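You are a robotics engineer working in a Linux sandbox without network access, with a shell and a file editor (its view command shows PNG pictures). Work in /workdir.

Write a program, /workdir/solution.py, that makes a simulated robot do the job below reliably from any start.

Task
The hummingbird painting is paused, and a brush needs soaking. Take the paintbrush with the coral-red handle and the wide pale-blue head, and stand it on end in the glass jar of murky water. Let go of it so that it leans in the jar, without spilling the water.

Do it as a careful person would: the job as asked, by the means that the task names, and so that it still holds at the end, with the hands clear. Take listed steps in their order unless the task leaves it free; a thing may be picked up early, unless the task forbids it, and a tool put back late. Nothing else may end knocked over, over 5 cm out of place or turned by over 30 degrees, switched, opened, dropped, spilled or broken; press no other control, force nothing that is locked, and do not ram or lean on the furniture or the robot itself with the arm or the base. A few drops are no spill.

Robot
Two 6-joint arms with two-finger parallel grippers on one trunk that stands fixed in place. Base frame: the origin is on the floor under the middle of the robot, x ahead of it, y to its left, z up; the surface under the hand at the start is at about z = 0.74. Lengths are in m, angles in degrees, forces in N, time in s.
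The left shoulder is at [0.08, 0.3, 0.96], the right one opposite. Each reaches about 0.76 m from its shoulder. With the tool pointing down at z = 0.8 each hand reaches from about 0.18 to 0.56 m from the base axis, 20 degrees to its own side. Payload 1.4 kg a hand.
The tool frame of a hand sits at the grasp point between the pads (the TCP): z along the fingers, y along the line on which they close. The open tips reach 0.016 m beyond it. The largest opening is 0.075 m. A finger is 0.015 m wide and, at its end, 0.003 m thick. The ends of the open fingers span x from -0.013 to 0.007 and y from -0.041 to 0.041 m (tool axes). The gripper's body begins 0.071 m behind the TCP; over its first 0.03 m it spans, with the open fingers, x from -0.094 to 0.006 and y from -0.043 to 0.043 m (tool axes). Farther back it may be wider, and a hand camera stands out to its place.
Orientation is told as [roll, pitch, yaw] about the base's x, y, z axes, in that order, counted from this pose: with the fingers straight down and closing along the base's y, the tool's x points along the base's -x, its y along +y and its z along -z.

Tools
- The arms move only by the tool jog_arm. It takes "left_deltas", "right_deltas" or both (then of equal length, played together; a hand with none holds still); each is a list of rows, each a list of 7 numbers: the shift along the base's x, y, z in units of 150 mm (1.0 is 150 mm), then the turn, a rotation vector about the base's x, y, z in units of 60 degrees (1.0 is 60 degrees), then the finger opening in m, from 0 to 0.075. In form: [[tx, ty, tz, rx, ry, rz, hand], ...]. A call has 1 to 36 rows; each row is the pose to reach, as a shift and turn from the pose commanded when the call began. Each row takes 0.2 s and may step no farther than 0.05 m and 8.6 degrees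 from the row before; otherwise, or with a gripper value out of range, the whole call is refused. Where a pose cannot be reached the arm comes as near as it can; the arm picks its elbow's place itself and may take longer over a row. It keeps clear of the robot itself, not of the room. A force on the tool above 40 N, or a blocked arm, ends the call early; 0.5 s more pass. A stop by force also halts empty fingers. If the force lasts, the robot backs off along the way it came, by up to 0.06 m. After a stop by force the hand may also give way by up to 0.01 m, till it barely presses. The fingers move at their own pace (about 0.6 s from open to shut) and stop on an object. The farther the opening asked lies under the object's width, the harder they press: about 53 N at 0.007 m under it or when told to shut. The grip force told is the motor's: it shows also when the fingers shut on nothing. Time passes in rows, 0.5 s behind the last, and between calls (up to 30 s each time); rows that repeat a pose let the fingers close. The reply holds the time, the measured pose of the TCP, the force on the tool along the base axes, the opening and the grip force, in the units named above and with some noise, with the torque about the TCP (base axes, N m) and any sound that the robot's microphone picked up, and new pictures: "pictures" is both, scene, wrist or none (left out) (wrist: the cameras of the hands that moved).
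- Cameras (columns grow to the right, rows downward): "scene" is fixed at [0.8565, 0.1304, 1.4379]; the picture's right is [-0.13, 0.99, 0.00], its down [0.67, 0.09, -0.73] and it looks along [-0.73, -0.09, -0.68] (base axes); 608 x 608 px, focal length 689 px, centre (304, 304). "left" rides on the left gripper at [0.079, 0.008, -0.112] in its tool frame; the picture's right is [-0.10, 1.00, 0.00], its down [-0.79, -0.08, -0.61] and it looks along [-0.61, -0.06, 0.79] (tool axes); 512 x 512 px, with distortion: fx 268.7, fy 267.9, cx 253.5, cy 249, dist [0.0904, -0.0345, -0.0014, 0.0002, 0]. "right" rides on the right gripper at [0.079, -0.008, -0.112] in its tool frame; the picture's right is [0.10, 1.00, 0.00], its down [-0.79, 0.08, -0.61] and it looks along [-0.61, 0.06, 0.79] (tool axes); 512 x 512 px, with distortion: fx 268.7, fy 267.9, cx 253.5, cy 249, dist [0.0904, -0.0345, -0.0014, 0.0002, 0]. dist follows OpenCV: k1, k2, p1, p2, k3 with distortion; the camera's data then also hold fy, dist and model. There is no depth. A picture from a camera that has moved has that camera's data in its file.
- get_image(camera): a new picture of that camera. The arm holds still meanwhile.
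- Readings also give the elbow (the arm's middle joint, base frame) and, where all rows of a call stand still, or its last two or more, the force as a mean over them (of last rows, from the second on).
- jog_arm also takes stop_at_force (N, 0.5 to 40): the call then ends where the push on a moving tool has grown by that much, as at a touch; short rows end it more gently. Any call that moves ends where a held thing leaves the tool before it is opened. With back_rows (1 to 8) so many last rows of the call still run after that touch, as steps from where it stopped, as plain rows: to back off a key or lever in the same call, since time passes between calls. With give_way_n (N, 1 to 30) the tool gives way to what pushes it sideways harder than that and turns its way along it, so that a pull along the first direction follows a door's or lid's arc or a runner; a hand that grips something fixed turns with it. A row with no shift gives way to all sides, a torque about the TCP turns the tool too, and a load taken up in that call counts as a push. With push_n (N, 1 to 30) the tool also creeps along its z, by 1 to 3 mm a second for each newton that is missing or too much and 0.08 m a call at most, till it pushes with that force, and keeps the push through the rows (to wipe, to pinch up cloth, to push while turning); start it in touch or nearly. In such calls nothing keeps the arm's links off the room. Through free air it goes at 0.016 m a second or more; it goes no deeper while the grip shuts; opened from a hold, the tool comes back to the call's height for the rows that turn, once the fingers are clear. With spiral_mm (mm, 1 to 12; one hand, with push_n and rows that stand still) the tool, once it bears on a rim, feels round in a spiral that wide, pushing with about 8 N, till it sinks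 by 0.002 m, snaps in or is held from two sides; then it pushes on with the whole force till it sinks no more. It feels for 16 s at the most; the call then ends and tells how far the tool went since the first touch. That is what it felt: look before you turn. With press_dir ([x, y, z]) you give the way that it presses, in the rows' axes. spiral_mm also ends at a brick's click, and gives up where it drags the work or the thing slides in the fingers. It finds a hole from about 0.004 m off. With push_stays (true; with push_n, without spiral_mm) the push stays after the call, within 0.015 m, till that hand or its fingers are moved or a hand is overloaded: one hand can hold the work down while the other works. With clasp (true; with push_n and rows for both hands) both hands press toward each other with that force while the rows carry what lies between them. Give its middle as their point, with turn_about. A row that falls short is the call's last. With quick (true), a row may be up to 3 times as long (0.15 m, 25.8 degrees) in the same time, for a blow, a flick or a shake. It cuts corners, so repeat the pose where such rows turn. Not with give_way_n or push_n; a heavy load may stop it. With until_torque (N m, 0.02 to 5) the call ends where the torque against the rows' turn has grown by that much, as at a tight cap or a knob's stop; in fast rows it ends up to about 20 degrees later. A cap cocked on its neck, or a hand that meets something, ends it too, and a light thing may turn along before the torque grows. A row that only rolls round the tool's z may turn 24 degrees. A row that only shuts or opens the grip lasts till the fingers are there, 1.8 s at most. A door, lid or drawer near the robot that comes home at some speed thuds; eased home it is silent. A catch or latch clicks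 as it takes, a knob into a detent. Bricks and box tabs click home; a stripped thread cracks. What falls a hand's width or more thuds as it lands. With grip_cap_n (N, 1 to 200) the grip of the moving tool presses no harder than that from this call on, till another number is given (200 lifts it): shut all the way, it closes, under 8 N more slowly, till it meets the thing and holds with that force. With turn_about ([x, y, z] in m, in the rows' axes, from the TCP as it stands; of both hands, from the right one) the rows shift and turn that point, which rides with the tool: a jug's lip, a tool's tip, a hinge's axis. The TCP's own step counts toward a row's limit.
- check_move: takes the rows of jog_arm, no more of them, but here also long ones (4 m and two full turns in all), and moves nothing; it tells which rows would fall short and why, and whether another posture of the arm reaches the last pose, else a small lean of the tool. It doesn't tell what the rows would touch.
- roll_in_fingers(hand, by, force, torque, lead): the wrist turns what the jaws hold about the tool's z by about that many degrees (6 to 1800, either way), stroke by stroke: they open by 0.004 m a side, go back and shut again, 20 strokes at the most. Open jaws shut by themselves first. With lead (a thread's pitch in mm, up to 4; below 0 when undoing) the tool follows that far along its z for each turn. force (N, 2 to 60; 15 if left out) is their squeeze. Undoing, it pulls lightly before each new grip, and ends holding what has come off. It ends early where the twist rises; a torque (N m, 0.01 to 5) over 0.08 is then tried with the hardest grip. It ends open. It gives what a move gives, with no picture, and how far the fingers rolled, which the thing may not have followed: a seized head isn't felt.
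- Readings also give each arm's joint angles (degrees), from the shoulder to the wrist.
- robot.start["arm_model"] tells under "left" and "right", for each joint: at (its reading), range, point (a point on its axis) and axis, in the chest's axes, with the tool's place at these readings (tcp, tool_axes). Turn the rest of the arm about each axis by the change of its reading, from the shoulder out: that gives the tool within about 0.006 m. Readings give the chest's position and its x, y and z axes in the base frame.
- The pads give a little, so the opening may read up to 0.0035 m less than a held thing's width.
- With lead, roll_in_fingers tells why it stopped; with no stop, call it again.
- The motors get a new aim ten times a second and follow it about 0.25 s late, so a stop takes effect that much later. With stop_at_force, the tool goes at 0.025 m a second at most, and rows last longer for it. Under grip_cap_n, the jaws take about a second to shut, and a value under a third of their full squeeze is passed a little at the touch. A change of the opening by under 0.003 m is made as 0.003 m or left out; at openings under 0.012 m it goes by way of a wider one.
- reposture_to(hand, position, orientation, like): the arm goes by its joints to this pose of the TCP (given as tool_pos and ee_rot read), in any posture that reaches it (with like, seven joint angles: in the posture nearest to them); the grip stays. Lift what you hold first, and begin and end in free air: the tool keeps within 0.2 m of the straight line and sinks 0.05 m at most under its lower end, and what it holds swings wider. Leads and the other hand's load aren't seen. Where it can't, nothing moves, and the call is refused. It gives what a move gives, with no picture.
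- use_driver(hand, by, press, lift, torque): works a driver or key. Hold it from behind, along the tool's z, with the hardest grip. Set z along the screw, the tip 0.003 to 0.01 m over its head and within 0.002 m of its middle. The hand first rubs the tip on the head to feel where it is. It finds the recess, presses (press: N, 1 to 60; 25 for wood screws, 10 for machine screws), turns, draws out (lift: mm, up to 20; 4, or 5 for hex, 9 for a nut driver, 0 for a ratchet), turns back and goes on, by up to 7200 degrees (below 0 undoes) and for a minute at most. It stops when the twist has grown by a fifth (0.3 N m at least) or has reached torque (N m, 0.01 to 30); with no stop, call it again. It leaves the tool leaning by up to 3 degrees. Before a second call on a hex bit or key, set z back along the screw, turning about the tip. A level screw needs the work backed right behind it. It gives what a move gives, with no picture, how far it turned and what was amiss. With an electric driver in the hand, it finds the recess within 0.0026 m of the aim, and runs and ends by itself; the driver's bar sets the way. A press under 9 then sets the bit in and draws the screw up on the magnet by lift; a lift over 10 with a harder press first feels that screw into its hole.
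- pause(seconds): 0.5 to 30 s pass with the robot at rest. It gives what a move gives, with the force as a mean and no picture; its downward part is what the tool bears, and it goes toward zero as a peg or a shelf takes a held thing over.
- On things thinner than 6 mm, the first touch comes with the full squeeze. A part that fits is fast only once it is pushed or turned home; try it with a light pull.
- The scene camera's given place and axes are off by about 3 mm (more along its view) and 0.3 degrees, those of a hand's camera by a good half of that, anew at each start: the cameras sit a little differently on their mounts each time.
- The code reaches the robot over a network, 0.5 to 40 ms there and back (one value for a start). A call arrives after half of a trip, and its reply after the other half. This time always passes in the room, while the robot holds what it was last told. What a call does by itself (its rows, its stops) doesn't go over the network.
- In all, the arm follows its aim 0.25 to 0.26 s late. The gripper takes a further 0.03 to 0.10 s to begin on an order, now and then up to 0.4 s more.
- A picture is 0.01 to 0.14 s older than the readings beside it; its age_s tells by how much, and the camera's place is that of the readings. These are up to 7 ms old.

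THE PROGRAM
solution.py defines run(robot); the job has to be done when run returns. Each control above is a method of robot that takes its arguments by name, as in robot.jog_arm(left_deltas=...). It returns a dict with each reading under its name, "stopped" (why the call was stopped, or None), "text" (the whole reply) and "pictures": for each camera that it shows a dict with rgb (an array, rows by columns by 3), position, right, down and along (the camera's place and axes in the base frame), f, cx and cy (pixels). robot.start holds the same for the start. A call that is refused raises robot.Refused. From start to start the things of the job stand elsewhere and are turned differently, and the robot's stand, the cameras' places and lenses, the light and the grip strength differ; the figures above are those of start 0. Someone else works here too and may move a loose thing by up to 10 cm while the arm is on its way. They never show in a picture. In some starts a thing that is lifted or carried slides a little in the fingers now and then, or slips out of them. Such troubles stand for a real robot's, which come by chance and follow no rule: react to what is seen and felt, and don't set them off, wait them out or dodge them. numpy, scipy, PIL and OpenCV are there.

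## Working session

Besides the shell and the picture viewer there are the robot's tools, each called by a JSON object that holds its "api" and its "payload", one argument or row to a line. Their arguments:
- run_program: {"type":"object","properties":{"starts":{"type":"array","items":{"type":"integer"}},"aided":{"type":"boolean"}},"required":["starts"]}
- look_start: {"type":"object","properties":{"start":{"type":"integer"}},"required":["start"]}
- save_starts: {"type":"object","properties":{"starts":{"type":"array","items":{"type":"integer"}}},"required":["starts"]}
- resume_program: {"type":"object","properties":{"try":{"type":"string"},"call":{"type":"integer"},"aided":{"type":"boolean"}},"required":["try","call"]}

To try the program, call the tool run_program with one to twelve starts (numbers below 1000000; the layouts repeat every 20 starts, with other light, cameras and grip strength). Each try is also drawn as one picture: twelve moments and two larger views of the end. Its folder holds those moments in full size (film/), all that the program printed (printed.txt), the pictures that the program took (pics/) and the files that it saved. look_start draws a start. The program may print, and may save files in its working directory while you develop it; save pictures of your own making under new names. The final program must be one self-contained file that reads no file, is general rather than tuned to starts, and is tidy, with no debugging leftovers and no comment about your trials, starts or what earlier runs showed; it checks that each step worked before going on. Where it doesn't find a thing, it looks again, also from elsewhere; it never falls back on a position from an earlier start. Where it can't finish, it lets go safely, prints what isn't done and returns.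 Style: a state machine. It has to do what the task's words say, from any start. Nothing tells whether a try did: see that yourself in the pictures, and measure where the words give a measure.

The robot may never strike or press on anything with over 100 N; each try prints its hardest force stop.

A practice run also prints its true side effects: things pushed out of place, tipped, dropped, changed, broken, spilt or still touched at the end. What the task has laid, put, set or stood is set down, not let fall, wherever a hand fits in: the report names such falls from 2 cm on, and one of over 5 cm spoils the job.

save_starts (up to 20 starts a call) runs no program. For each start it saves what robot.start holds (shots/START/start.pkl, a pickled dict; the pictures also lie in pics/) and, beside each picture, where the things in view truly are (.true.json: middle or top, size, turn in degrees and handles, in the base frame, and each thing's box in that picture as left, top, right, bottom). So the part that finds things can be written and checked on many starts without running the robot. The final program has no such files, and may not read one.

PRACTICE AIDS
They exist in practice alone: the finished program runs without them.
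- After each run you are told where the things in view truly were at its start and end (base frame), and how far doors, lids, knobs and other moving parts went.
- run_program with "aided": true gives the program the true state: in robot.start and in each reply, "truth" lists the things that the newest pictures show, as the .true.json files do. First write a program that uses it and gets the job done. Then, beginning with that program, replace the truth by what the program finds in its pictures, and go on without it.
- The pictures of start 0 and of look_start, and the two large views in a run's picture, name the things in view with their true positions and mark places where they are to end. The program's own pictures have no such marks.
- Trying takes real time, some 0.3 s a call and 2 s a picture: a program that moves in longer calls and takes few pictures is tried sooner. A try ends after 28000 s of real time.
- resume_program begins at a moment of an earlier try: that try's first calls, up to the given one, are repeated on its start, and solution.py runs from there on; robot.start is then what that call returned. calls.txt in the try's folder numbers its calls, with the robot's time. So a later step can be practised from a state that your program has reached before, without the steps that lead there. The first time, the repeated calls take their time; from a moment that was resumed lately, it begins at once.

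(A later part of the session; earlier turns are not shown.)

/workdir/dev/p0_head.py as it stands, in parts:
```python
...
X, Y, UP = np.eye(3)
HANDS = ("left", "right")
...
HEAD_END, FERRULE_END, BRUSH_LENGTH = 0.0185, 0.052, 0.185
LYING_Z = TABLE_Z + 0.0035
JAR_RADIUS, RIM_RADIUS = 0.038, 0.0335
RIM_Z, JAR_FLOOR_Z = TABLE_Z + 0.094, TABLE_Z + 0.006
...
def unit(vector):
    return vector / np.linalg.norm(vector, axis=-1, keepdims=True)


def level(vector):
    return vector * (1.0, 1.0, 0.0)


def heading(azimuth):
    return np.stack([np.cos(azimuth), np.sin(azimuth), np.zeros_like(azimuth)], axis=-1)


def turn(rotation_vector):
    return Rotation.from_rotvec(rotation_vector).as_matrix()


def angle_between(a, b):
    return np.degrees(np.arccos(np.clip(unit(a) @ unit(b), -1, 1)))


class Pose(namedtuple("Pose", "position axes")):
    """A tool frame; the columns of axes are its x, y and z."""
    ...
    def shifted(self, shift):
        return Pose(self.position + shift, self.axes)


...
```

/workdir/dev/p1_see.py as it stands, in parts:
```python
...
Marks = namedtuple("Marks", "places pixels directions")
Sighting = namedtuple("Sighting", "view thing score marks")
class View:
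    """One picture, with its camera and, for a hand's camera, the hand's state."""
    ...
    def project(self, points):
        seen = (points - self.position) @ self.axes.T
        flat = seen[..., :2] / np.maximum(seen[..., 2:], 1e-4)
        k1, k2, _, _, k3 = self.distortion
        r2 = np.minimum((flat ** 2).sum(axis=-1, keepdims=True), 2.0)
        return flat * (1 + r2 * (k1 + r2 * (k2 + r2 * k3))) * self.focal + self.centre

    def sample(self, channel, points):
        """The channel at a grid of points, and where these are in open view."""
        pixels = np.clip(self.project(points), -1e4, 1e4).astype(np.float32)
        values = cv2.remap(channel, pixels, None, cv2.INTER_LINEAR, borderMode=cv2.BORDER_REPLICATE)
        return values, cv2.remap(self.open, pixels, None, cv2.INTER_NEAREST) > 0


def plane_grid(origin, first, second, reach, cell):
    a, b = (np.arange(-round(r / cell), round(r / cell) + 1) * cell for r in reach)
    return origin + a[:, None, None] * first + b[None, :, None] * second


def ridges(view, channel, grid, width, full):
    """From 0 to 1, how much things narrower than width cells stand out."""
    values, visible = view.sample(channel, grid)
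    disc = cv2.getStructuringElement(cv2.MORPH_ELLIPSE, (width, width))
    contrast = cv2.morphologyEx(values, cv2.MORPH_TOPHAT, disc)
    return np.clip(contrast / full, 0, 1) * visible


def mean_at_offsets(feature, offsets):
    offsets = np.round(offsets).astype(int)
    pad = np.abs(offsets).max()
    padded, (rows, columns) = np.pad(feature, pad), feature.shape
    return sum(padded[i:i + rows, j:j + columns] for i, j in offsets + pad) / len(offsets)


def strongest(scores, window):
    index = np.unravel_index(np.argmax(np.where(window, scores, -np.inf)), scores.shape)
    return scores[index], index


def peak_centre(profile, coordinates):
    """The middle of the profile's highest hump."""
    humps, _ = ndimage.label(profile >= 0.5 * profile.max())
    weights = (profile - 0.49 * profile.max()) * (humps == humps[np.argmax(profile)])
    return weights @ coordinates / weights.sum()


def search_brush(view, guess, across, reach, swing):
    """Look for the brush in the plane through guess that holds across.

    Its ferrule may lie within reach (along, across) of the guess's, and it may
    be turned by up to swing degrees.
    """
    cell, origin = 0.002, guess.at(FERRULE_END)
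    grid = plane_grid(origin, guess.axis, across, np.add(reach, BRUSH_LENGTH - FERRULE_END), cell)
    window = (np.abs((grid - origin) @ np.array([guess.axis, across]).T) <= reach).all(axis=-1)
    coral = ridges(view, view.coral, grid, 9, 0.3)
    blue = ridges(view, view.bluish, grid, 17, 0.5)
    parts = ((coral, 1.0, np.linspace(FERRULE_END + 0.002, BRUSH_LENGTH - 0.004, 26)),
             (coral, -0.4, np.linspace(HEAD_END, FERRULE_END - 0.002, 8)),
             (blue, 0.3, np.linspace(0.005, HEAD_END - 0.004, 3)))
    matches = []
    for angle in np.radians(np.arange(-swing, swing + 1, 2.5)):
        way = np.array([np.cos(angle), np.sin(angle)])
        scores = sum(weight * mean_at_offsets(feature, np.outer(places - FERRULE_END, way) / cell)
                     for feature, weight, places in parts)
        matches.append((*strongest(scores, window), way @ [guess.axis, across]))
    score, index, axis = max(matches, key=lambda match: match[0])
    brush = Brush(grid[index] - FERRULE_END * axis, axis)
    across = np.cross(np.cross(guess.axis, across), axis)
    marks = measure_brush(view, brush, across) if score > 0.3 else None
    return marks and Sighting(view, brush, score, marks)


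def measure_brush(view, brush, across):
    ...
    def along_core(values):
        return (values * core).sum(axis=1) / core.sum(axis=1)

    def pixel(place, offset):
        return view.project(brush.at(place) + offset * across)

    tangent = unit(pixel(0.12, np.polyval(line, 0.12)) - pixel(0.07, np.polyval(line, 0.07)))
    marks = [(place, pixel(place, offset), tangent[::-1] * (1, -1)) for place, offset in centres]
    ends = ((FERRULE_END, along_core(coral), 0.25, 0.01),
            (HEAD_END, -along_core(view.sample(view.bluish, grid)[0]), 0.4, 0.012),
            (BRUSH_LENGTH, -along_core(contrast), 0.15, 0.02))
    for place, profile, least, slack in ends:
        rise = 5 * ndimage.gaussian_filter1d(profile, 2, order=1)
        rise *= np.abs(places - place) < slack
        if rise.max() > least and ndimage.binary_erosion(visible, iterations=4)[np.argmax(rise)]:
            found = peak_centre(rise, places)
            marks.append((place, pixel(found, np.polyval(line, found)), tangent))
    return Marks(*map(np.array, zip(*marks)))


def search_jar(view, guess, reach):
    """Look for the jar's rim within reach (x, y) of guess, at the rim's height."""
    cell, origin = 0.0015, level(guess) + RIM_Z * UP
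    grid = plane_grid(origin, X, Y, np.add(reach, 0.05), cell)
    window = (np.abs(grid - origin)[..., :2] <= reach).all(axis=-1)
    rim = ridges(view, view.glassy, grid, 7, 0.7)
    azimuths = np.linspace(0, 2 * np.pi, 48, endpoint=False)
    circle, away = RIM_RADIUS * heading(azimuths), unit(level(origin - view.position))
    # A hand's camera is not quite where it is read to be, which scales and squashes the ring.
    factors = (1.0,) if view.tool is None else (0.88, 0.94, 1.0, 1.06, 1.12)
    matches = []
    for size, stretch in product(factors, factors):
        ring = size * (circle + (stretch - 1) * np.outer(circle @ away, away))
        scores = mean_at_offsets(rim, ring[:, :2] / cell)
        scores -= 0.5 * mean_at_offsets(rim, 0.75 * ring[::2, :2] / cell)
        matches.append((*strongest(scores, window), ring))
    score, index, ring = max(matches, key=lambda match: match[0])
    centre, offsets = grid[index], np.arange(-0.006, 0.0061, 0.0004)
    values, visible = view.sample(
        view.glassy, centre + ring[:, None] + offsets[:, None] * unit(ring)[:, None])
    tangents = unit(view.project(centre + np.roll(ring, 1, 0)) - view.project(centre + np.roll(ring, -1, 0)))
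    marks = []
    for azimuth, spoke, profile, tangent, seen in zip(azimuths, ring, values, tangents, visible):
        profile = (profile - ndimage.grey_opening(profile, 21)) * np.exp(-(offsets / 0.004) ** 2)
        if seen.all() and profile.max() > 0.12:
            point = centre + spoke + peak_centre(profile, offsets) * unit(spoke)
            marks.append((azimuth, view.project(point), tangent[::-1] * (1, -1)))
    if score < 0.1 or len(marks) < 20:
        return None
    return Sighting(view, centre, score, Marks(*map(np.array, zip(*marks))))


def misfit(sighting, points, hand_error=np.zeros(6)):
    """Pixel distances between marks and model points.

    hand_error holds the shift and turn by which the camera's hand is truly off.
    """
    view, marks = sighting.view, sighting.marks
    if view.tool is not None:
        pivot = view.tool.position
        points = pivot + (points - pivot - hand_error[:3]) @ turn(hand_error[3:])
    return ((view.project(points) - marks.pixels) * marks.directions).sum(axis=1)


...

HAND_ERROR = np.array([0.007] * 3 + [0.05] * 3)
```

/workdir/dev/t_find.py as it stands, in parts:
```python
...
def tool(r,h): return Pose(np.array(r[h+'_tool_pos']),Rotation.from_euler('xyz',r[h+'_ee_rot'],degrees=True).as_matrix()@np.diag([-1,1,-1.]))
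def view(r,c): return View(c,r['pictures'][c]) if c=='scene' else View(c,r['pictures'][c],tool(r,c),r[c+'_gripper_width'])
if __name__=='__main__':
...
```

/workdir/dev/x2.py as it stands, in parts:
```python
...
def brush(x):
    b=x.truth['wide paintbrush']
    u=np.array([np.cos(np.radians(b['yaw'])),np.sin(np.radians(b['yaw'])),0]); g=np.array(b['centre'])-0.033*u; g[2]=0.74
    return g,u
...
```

View /tmp/a.png

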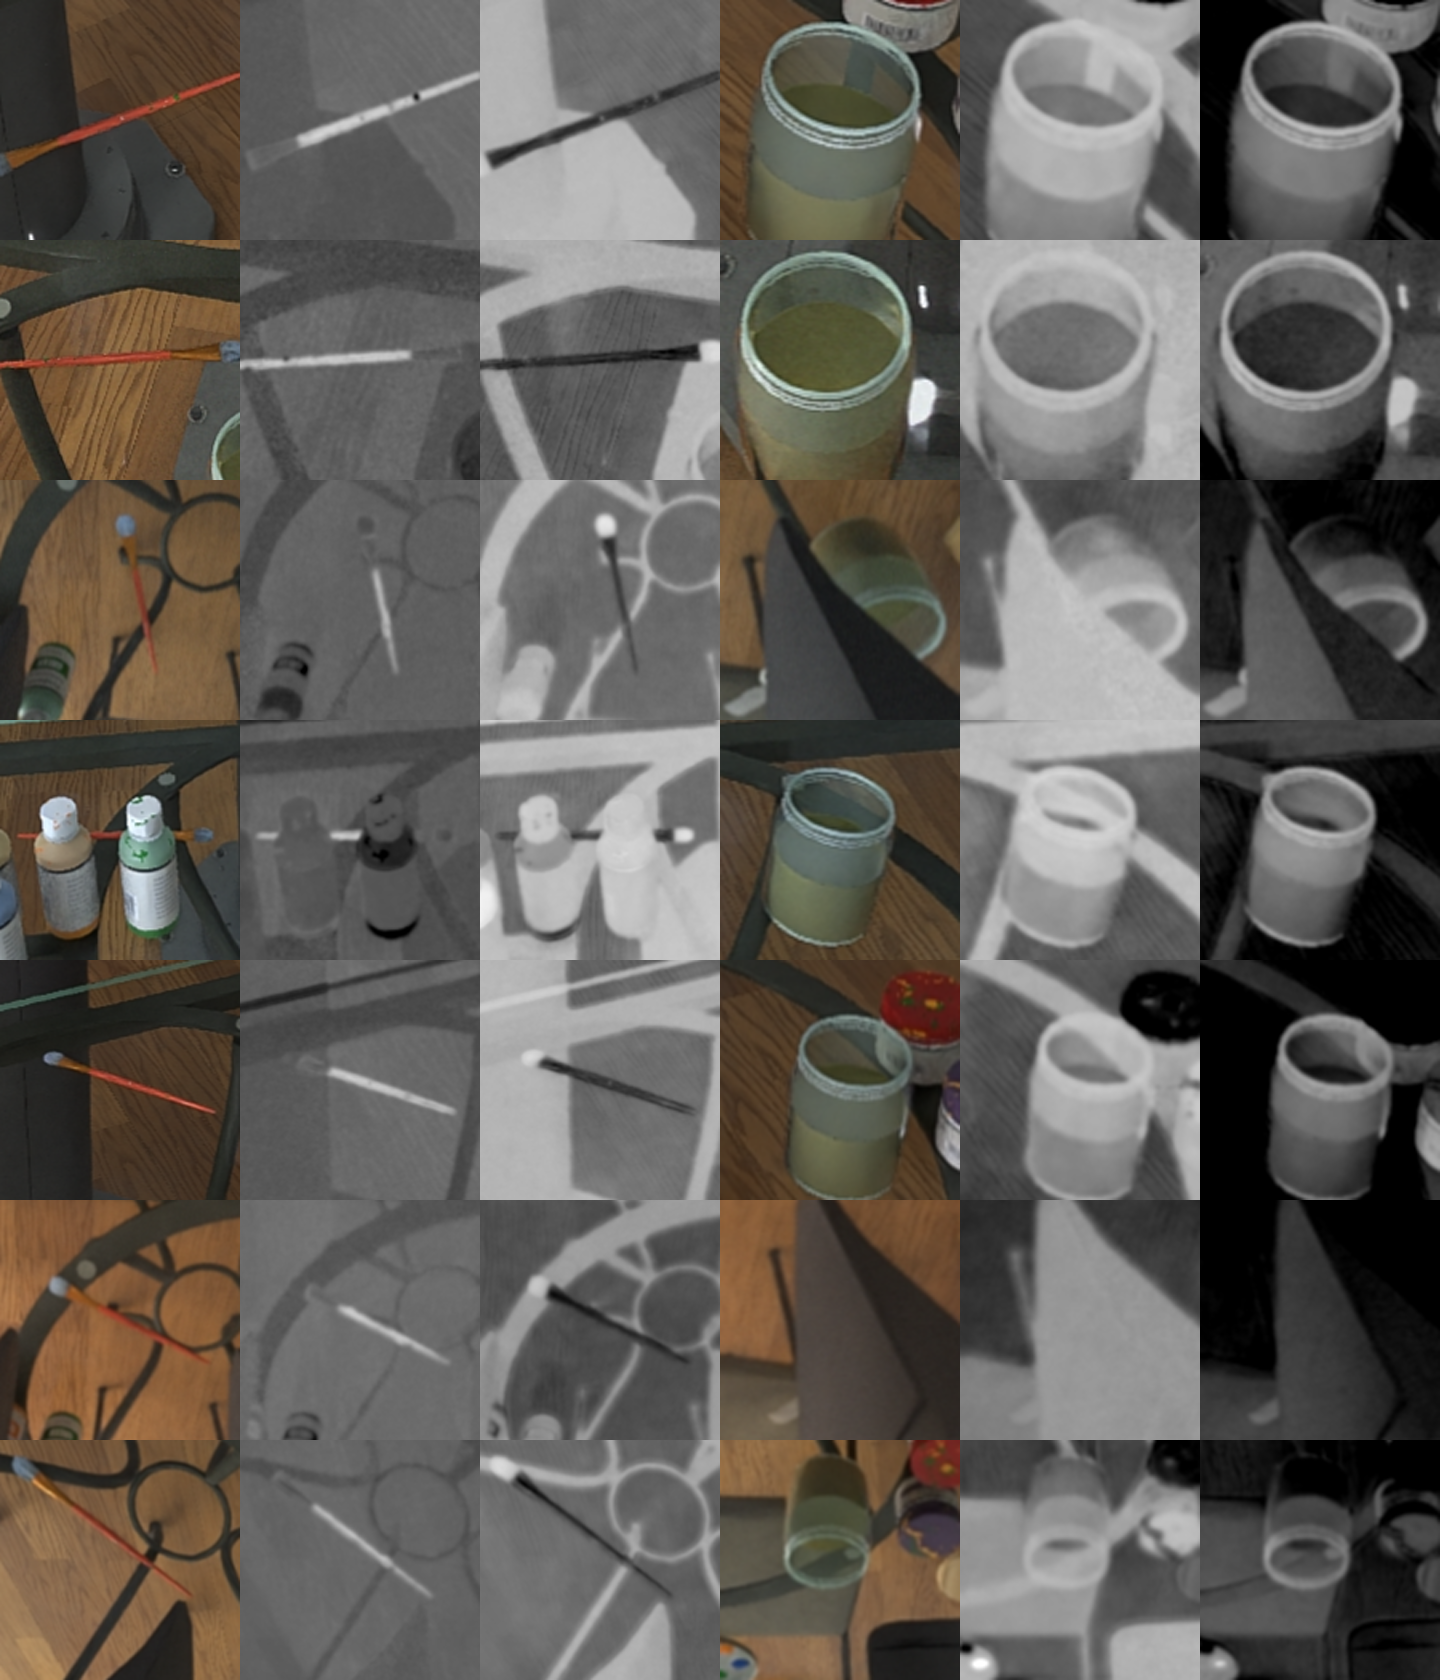

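```bash
cd /workdir/dev; python3 - <<'E'
s=open('p1_see.py').read()
s=s.replace('''    blue = ridges(view, view.bluish, grid, 17, 0.5)
    parts = ((coral, 1.0, np.linspace(FERRULE_END + 0.002, BRUSH_LENGTH - 0.004, 26)),
             (coral, -0.4, np.linspace(HEAD_END, FERRULE_END - 0.002, 8)),
             (blue, 0.3, np.linspace(0.005, HEAD_END - 0.004, 3)))
''','''    blue = np.multiply(*view.sample(view.bluish, grid)).clip(-1.5, 0.5)
    gold = 0.25 * (ridges(view, -view.bluish, grid, 11, 0.4) - blue) - 0.6 * coral
    parts = ((coral, np.linspace(FERRULE_END + 0.002, BRUSH_LENGTH - 0.004, 26)),
             (gold, np.linspace(HEAD_END + 0.004, FERRULE_END - 0.003, 8)),
             (0.25 * blue, np.linspace(0.005, HEAD_END - 0.005, 3)))
''')
s=s.replace('''        scores = sum(weight * mean_at_offsets(feature, np.outer(places - FERRULE_END, way) / cell)
                     for feature, weight, places in parts)
''','''        scores = sum(mean_at_offsets([feature] * len(places), np.outer(places - FERRULE_END, way) / cell)
                     for feature, places in parts)
''')
a=s.index('def mean_at_offsets'); b=s.index('def strongest')
s=s[:a]+'''def mean_at_offsets(features, offsets):
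    """For each cell, the mean of the features, each taken at its offset from the cell."""
    total = np.zeros_like(features[0])
    rows, columns = total.shape
    for feature, (i, j) in zip(features, np.round(offsets).astype(int)):
        total[max(-i, 0):rows - max(i, 0), max(-j, 0):columns - max(j, 0)] += \\
            feature[max(i, 0):rows + min(i, 0), max(j, 0):columns + min(j, 0)]
    return total / len(offsets)


'''+s[b:]
s=s.replace("0.25, 0.01),","0.2, 0.012),").replace("0.15, 0.02))","0.12, 0.02))").replace("rise = 5 * ndimage.gaussian_filter1d(profile, 2, order=1)","rise = 7.5 * ndimage.gaussian_filter1d(profile, 3, order=1)")
a=s.index('def search_jar'); b=s.index('def misfit')
s=s[:a]+'''def search_jar(view, guess, reach):
    """Look for the jar's rim within reach (x, y) of guess, at the rim's height.

    The threads below the rim blur one of its edges, so the edge that faces away
    from the camera is used: the inner one in front, the outer one behind.
    """
    cell, origin = 0.0015, level(guess) + RIM_Z * UP
    grid = plane_grid(origin, X, Y, np.add(reach, 0.05), cell)
    glassy, visible = view.sample(view.glassy, grid)
    visible = ndimage.binary_erosion(visible, iterations=2)
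    slopes = np.stack([ndimage.gaussian_filter(glassy, 1, order) for order in ((1, 0), (0, 1))], -1)
    away = unit(level(grid - view.position))[..., :2].astype(np.float32)
    azimuths = np.linspace(0, 2 * np.pi, 48, endpoint=False)
    spokes = heading(azimuths)
    edges = [np.clip(-(slopes @ spoke) * np.sign(away @ spoke) / 0.12, -0.3, 1) * visible
             for spoke in spokes[:, :2].astype(np.float32)]
    window = (np.abs(grid - origin)[..., :2] <= reach).all(axis=-1)
    # A hand's camera is not quite where it is read to be, which scales and squashes the ring.
    factors = (1.0,) if view.tool is None else (0.88, 0.94, 1.0, 1.06, 1.12)
    sight, matches = unit(level(origin - view.position)), []
    for size, stretch in product(factors, factors):
        ring = size * RIM_RADIUS * (spokes + (stretch - 1) * np.outer(spokes @ sight, sight))
        matches.append((*strongest(mean_at_offsets(edges, ring[:, :2] / cell), window), ring))
    score, index, ring = max(matches, key=lambda match: match[0])
    sight = unit(level(grid[index] - view.position))
    centre = grid[index] - RIM_WIDTH / 2 * sight
    marks = measure_rim(view, centre, ring, azimuths, np.sign(spokes @ sight))
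    return marks and Sighting(view, centre, score, marks)


def measure_rim(view, centre, ring, azimuths, sides):
    offsets = np.arange(-0.007, 0.0071, 0.0004)
    outwards = unit(ring) * sides[:, None]
    spots = centre + ring[:, None] + (offsets[:, None] + RIM_WIDTH / 2) * outwards[:, None]
    glassy, visible = view.sample(view.glassy, spots)
    falls = -ndimage.gaussian_filter1d(glassy, 1.5, order=1) * np.exp(-(offsets / 0.004) ** 2)
    outline = view.project(centre + ring)
    normals = unit(np.roll(outline, 1, axis=0) - np.roll(outline, -1, axis=0))[:, ::-1] * (1, -1)
    pixels = view.project(centre + ring + outwards * np.array(
        [[peak_centre(fall, offsets) if fall.max() > 0 else 0] for fall in falls]))
    good = visible.all(axis=1) & (falls.max(axis=1) > 0.015)
    return Marks(azimuths[good], pixels[good], normals[good]) if good.sum() >= 20 else None


'''+s[b:]
open('p1_see.py','w').write(s)
s=open('p0_head.py').read()
s=s.replace("JAR_RADIUS, RIM_RADIUS = 0.038, 0.0335","JAR_RADIUS, RIM_RADIUS, RIM_WIDTH = 0.038, 0.0335, 0.004")
open('p0_head.py','w').write(s)
E
(python3 t_find.py 0 20 > /tmp/o1 2>&1 & python3 t_find.py 20 40 > /tmp/o2 2>&1; wait); cat /tmp/o1 /tmp/o2
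```

```text
 0 | B1.55   1mm   1d hft J0.90   2mm | B0.66 363mm 120d -f- J0.50 302mm | B1.52  13mm   1d hft J0.54 161mm 3.0s
 1 | B1.23   6mm   0d hf- J0.87   8mm | B0.67  17mm   1d --t J0.95  11mm | B1.32  32mm   3d hft J0.48 538mm 2.8s
 2 | B0.66   8mm   0d h-t J0.89   9mm | B1.28  28mm   0d h-- J0.93  14mm |                      J0.55 515mm 2.8s
 3 | B1.57   4mm   0d hft J0.92   1mm | B1.51   8mm   1d hft J0.89   9mm | B1.50  16mm   0d hft J0.52 273mm 2.8s
 4 | B1.45   4mm   1d hft J0.92   4mm |                      J0.73  11mm | B1.39  24mm   1d hft J0.50 205mm 2.7s
 5 | B1.58  10mm   1d hft J0.91   7mm | B1.52  22mm   3d hft J0.95   6mm | B1.43  16mm   5d hft J0.63  49mm 2.8s
 6 | B1.47   2mm   0d hft J0.90   3mm | B0.88  19mm   1d hft J0.58  15mm | B1.32  17mm   1d hft J0.44 318mm 2.8s
 7 | B1.48   6mm   0d hft J0.87   4mm | B1.15  35mm   2d hf- J0.75   9mm | B1.44  16mm   1d hft J0.45 305mm 2.9s
 8 | B1.53   7mm   0d hft J0.92   5mm | B1.44  12mm   1d hft J0.76   8mm | B1.45  11mm   1d hft J0.43 266mm 2.8s
 9 | B1.54   8mm   1d hft J0.89  15mm | B1.43   9mm   1d hft J0.87  10mm | B1.34  42mm   7d hft J0.46 501mm 2.8s
10 | B1.49   2mm   0d hft J0.92   3mm | B1.45  21mm   2d hft J0.80  10mm | B1.35  11mm   0d hft J0.50 333mm 2.9s
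11 | B1.38   4mm   1d hft J0.89   2mm | B1.53  15mm   1d hft J0.65 256mm | B1.46   4mm   5d hft J0.66 165mm 2.8s
12 | B1.49   2mm   1d hft J0.90   1mm |                      J0.90  18mm | B1.44  15mm   3d hft J0.80  18mm 2.7s
13 | B1.58   6mm   1d hft J0.92   6mm | B1.39  19mm   1d hft J0.63  12mm | B1.44  10mm   2d hft J0.49 235mm 2.7s
14 | B1.49   7mm   0d hft J0.84   4mm | B1.03  36mm   0d hf- J0.88  24mm | B1.51  34mm   2d hft J0.54  22mm 2.7s
15 | B1.55   8mm   0d hft J0.95   6mm | B0.71 399mm 101d -f- J0.57 379mm | B1.51  10mm   0d hft J0.47 183mm 2.7s
16 | B1.38   9mm   1d hft J0.90  12mm | B0.86  22mm   2d hft J0.59 234mm | B1.40  20mm   3d hft J0.53 440mm 2.7s
17 | B1.47   4mm   0d hft J0.90   4mm | B1.47  15mm   4d hft J0.94  23mm | B1.51  14mm   3d hft J0.47  96mm 2.7s
18 | B1.47   3mm   0d hft J0.90   3mm | B1.35  25mm   3d hf- J0.83   6mm | B1.49  16mm   1d hft J0.52 241mm 2.8s
19 | B1.51  10mm   0d hft J0.93  10mm | B1.43  12mm   2d hft J0.87  15mm | B1.48  28mm   2d hft J0.49 333mm 2.8s
<string>:31: RuntimeWarning: invalid value encountered in divide
20 | B1.46   5mm   1d hft J0.89   6mm | B0.64 364mm 120d -f- J0.52 298mm | B1.50  12mm   1d hft J0.48 244mm 3.0s
21 | B1.52  11mm   1d hft J0.88  11mm | B0.93 311mm  58d --t J0.88  18mm | B1.32  11mm   3d hft J0.43 131mm 3.0s
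22 | B0.97   5mm   2d hft J0.88   3mm | B1.32  25mm   1d hf- J0.93  20mm | B1.11  25mm   0d hf- J0.48 179mm 3.0s
23 | B1.53   3mm   0d hft J0.94   6mm | B1.38  10mm   1d hf- J0.58   9mm | B1.51  16mm   0d hft J0.53 268mm 2.9s
24 | B1.48   4mm   0d hft J0.88   4mm | B1.01  48mm   1d hf- J0.81  17mm | B1.39  25mm   1d hf- J0.47 215mm 2.8s
25 | B1.50   4mm   0d hft J0.86   4mm | B1.51  25mm   2d hft J0.96   8mm | B1.47  17mm   6d hft             2.7s
26 | B1.42   4mm   0d hft J0.79   4mm | B1.44  20mm   1d hft J0.91   8mm | B1.29  17mm   3d hft J0.49 543mm 2.8s
27 | B1.49   4mm   0d hft J0.88   4mm | B1.19  34mm   2d hf- J0.69  10mm | B1.41  14mm   1d hf- J0.47 256mm 2.8s
28 | B1.40   6mm   0d hft J0.99   4mm | B1.42  16mm   1d hft J0.70  10mm | B1.48  16mm   1d hft J0.49 351mm 2.8s
29 | B1.34   3mm   0d hft J0.92   4mm | B1.33  10mm   2d hft J0.81   9mm | B1.45  16mm   7d hft J0.87  44mm 2.8s
30 | B1.52   8mm   1d hft J0.91   8mm | B1.40  23mm   1d hf- J0.85  19mm |                      J0.42 464mm 2.7s
31 | B1.45   3mm   0d hft J0.92   3mm | B1.48  11mm   1d hft J0.63 250mm | B1.47  10mm   5d hft J0.67  30mm 2.8s
32 | B1.53   6mm   1d hft J0.94   5mm | B0.68 488mm   7d -f- J0.86  14mm | B1.51  12mm   2d hf- J0.58 255mm 2.7s
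33 | B1.53   3mm   1d hft J0.87   3mm | B1.42  22mm   1d hft J0.58   8mm | B1.43  12mm   2d hft J0.52 204mm 2.6s
34 | B1.50   6mm   0d hft J0.92   5mm | B1.35  31mm   0d hft J0.95  19mm | B1.47  29mm   2d hft J0.55  17mm 2.7s
35 | B1.53   5mm   1d hft J0.89   5mm |                      J0.49 386mm | B1.49  11mm   0d hft J0.50  11mm 2.7s
36 | B1.43   6mm   1d hft J0.94   4mm | B1.34  14mm   1d hft J0.87  13mm | B1.42  22mm   3d hft J0.50 440mm 2.8s
37 | B1.53   8mm   0d hft J0.89   7mm | B1.48  18mm   4d hft J0.96  23mm |                      J0.45 465mm 2.8s
38 | B1.42   5mm   0d -ft J0.94   3mm | B1.38  25mm   2d hft J0.89  13mm | B1.48  13mm   1d hft J0.45 152mm 2.7s
39 | B1.44   5mm   0d hft J0.85   5mm | B1.43  12mm   2d hft J0.84  14mm | B1.49  31mm   1d hft J0.50 187mm 2.7s
```

```bash
cd /workdir/dev
cat > p2_arm.py <<'E'
# ---------------------------------------------------------------------- arms

class Trouble(Exception):
    """A motion was stopped or could not be made."""


class Arm:
    """Closed-form kinematics and a ball model of one arm.

    Joint vectors are (azimuth, shoulder, elbow, wrist pitch, wrist swing, roll)
    in radians. All methods take arrays of poses or joint vectors as well.
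    """

    SHOULDER_OUT, UPPER_ARM, FOREARM, WRIST_LINK = 0.02, 0.264, 0.2523, 0.074
    ELBOW_BEND = np.radians(13.77)
    WRIST_TO_TCP = np.array([0.044, 0.0, 0.1663])
    LIMITS = np.radians([148, 88, 175, 88, 88, 118])
    # x, y, z and radius in the tool frame, with the fingers about 0.03 m apart.
    HAND_BALLS = np.array(
        [[x, side * y, z, radius] for side in (1, -1) for x, y, z, radius in (
            (-0.004, 0.016, 0.000, 0.010), (-0.010, 0.020, -0.025, 0.016),
            (-0.018, 0.024, -0.052, 0.020), (-0.015, 0.024, -0.082, 0.023),
            (-0.045, 0.024, -0.082, 0.023), (-0.074, 0.024, -0.085, 0.023))]
        + [[-0.044, 0, -0.13, 0.04], [0.03, 0, -0.135, 0.015], [0.079, 0, -0.112, 0.018]])
    RADII = np.r_[HAND_BALLS[:, 3], 0.042, 0.036, 0.045, 0.04, 0.04, 0.04, 0.05]

    def __init__(self, name, start):
        points = np.add(start["arm_model"][name]["point"], start["chest position"])
        self.name, self.side = name, np.sign(points[0, 1])
        self.base = level(points[0]) + points[1, 2] * UP

    def joints(self, pose):
        """The joint vector for a pose, and its margin to the arm's limits in degrees."""
        wrist = pose.position + pose.axes @ -self.WRIST_TO_TCP - self.base
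        azimuth = np.arctan2(wrist[..., 1], wrist[..., 0])
        out, y, z = heading(azimuth), pose.axes[..., 1], pose.axes[..., 2]
        swing = np.arcsin(np.clip(np.cross(out, z)[..., 2], -1, 1))
        dip = np.arctan2((z * out).sum(-1), z[..., 2]) % (2 * np.pi)
        unrolled = self._unrolled(out, dip, swing)
        roll = np.arctan2(-(y * unrolled[..., 0]).sum(-1), (y * unrolled[..., 1]).sum(-1))
        far = (wrist * out).sum(-1) - self.SHOULDER_OUT - self.WRIST_LINK * np.sin(dip)
        high = wrist[..., 2] - self.WRIST_LINK * np.cos(dip)
        span, a, b = np.hypot(far, high), self.UPPER_ARM, self.FOREARM
        bend = np.arccos(np.clip((span ** 2 - a ** 2 - b ** 2) / (2 * a * b), -1, 1))
        shoulder = np.arctan2(far, high) - np.arctan2(b * np.sin(bend), a + b * np.cos(bend))
        elbow = bend + self.ELBOW_BEND
        joints = np.stack([azimuth, shoulder, elbow, dip - shoulder - elbow, swing, roll], axis=-1)
        margin = np.degrees(self.LIMITS - np.abs(joints)).min(axis=-1)
        return joints, np.minimum(margin, 500 * (a + b - span))

    def pose(self, joints):
        return self._chain(joints)[0]

    def balls(self, joints):
        """Centres of the balls that cover hand, wrist and forearm."""
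        pose, elbow, pitch, wrist, out, dip = self._chain(joints)
        hand = pose.position[..., None, :] + self.HAND_BALLS[:, :3] @ np.swapaxes(pose.axes, -1, -2)
        motor = wrist + 0.06 * self._link(out, dip - np.pi / 2)
        arm = [wrist, motor] + [pitch + share * (elbow - pitch) for share in np.linspace(0, 1, 5)]
        return np.concatenate([hand, np.stack(arm, axis=-2)], axis=-2)

    def _chain(self, joints):
        azimuth, shoulder, bend, tilt, swing, roll = np.moveaxis(joints, -1, 0)
        out, dip = heading(azimuth), shoulder + bend + tilt
        elbow = self.base + self.SHOULDER_OUT * out + self.UPPER_ARM * self._link(out, shoulder)
        pitch = elbow + self.FOREARM * self._link(out, shoulder + bend - self.ELBOW_BEND)
        wrist = pitch + self.WRIST_LINK * self._link(out, dip)
        rolled = np.stack([heading(roll), heading(roll + np.pi / 2), 0 * out + UP], axis=-1)
        axes = self._unrolled(out, dip, swing) @ rolled
        return Pose(wrist + axes @ self.WRIST_TO_TCP, axes), elbow, pitch, wrist, out, dip

    @staticmethod
    def _link(out, from_upright):
        return np.sin(from_upright)[..., None] * out + np.cos(from_upright)[..., None] * UP

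    def _unrolled(self, out, dip, swing):
        link, normal = self._link(out, dip), np.cross(UP, out)
        cos, sin = np.cos(swing)[..., None], np.sin(swing)[..., None]
        y, z = cos * normal - sin * link, cos * link + sin * normal
        return np.stack([np.cross(y, z), y, z], axis=-1)


class Rig:
    """The robot's controls and its newest readings."""

    def __init__(self, robot):
        self.robot, self.reading = robot, robot.start
        self.arms = {hand: Arm(hand, robot.start) for hand in HANDS}
        self.openings = {hand: self.width(hand) for hand in HANDS}

    def pose(self, hand):
        angles = Rotation.from_euler("xyz", self.reading[f"{hand}_ee_rot"], degrees=True)
        return Pose(np.array(self.reading[f"{hand}_tool_pos"]), angles.as_matrix() * (-1, 1, -1))

    def width(self, hand):
        return self.reading[f"{hand}_gripper_width"]

    def upward_force(self, hand):
        return self.reading[f"{hand}_ft_force"][2]

    def look(self, camera):
        picture = self.robot.get_image(camera=camera)["pictures"][camera]
        if camera == "scene":
            return View(camera, picture)
        return View(camera, picture, self.pose(camera), self.width(camera))

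    def follow(self, hand, path, step=0.03):
        """Go through the poses of path, in rows no longer than step."""
        poses = [self.pose(hand)]
        for goal in path:
            start = poses[-1]
            shift, spin = goal.position - start.position, turn_between(start.axes, goal.axes)
            count = int(max(np.linalg.norm(shift) / step, np.degrees(np.linalg.norm(spin)) / 7.5)) + 1
            poses += [Pose(start.position + share * shift, turn(share * spin) @ start.axes)
                      for share in np.arange(1, count + 1) / count]
        for first in range(0, len(poses) - 1, 22):
            origin = poses[first]
            self._jog(hand, [(pose.position - origin.position, turn_between(origin.axes, pose.axes))
                             for pose in poses[first + 1:first + 23]])

    def shift(self, hand, shift):
        self.follow(hand, [self.pose(hand).shifted(shift)], step=0.015)

    def grip(self, hand, opening):
        self.openings[hand] = opening
        self._jog(hand, [(np.zeros(3), np.zeros(3))])

    def _jog(self, hand, steps):
        rows = [[*(shift / 0.15).tolist(), *(np.degrees(spin) / 60).tolist(), self.openings[hand]]
                for shift, spin in steps]
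        try:
            self.reading = self.robot.jog_arm(**{f"{hand}_deltas": rows})
        except self.robot.Refused as refusal:
            raise Trouble(f"a move was refused: {refusal}") from refusal
        if self.reading["stopped"]:
            raise Trouble(f"a move was stopped: {self.reading['stopped']}")


E
python3 - <<'E'
s=open('p0_head.py').read()
s=s.replace('''def angle_between''','''def turn_between(axes, other_axes):
    return Rotation.from_matrix(other_axes @ axes.T).as_rotvec()


def angle_between''')
open('p0_head.py','w').write(s)
s=open('p1_see.py').read()
s=s.replace('''HAND_ERROR = np.array([0.007] * 3 + [0.05] * 3)
''','''def bare_background(view, brush):
    """Where the picture shows only the wooden floor, dark metal or the brush."""
    hue, saturation, value = cv2.split(cv2.cvtColor(
        cv2.GaussianBlur(view.rgb, (0, 0), 1).astype(np.float32), cv2.COLOR_RGB2HSV))
    wood = (hue > 8) & (hue < 42) & (saturation > 0.33)
    dark = value < 0.75 * np.median(value[wood]) if wood.any() else wood
    things = (~(wood | dark)).astype(np.uint8)
    return cv2.morphologyEx(things, cv2.MORPH_OPEN, np.ones((5, 5))) == 0


HAND_ERROR = np.array([0.007] * 3 + [0.05] * 3)
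''')
open('p1_see.py','w').write(s)
E
cat > t_bg.py <<'E'
from t_find import *
ims=[]
log=pickle.load(open('/workdir/runs/003_start3/log.pkl','rb'))
V=[view(r,c) for tag,r in log if tag=='survey' and 'time_s' in r for c in r['pictures']]
for s,c in((2,'scene'),(12,'right'),(26,'right'),(29,'scene'),(34,'right'),(35,'scene'),(21,'left'),(36,'scene')):
    V.append(view(pickle.load(open(f'/workdir/shots/{s}/start.pkl','rb')),c))
for v in V:
    im=v.rgb.copy(); m=bare_background(v,None); im[~m]=im[~m]//2+np.uint8([127,0,127]); im[v.open==0]=im[v.open==0]//2+np.uint8([0,60,90]); ims.append(cv2.resize(im,(400,400)))
cv2.imwrite('/tmp/a.png',np.vstack([np.hstack(ims[i:i+4]) for i in range(0,12,4)])[...,::-1])
E
python3 t_bg.py
```

```text
(no output)
```

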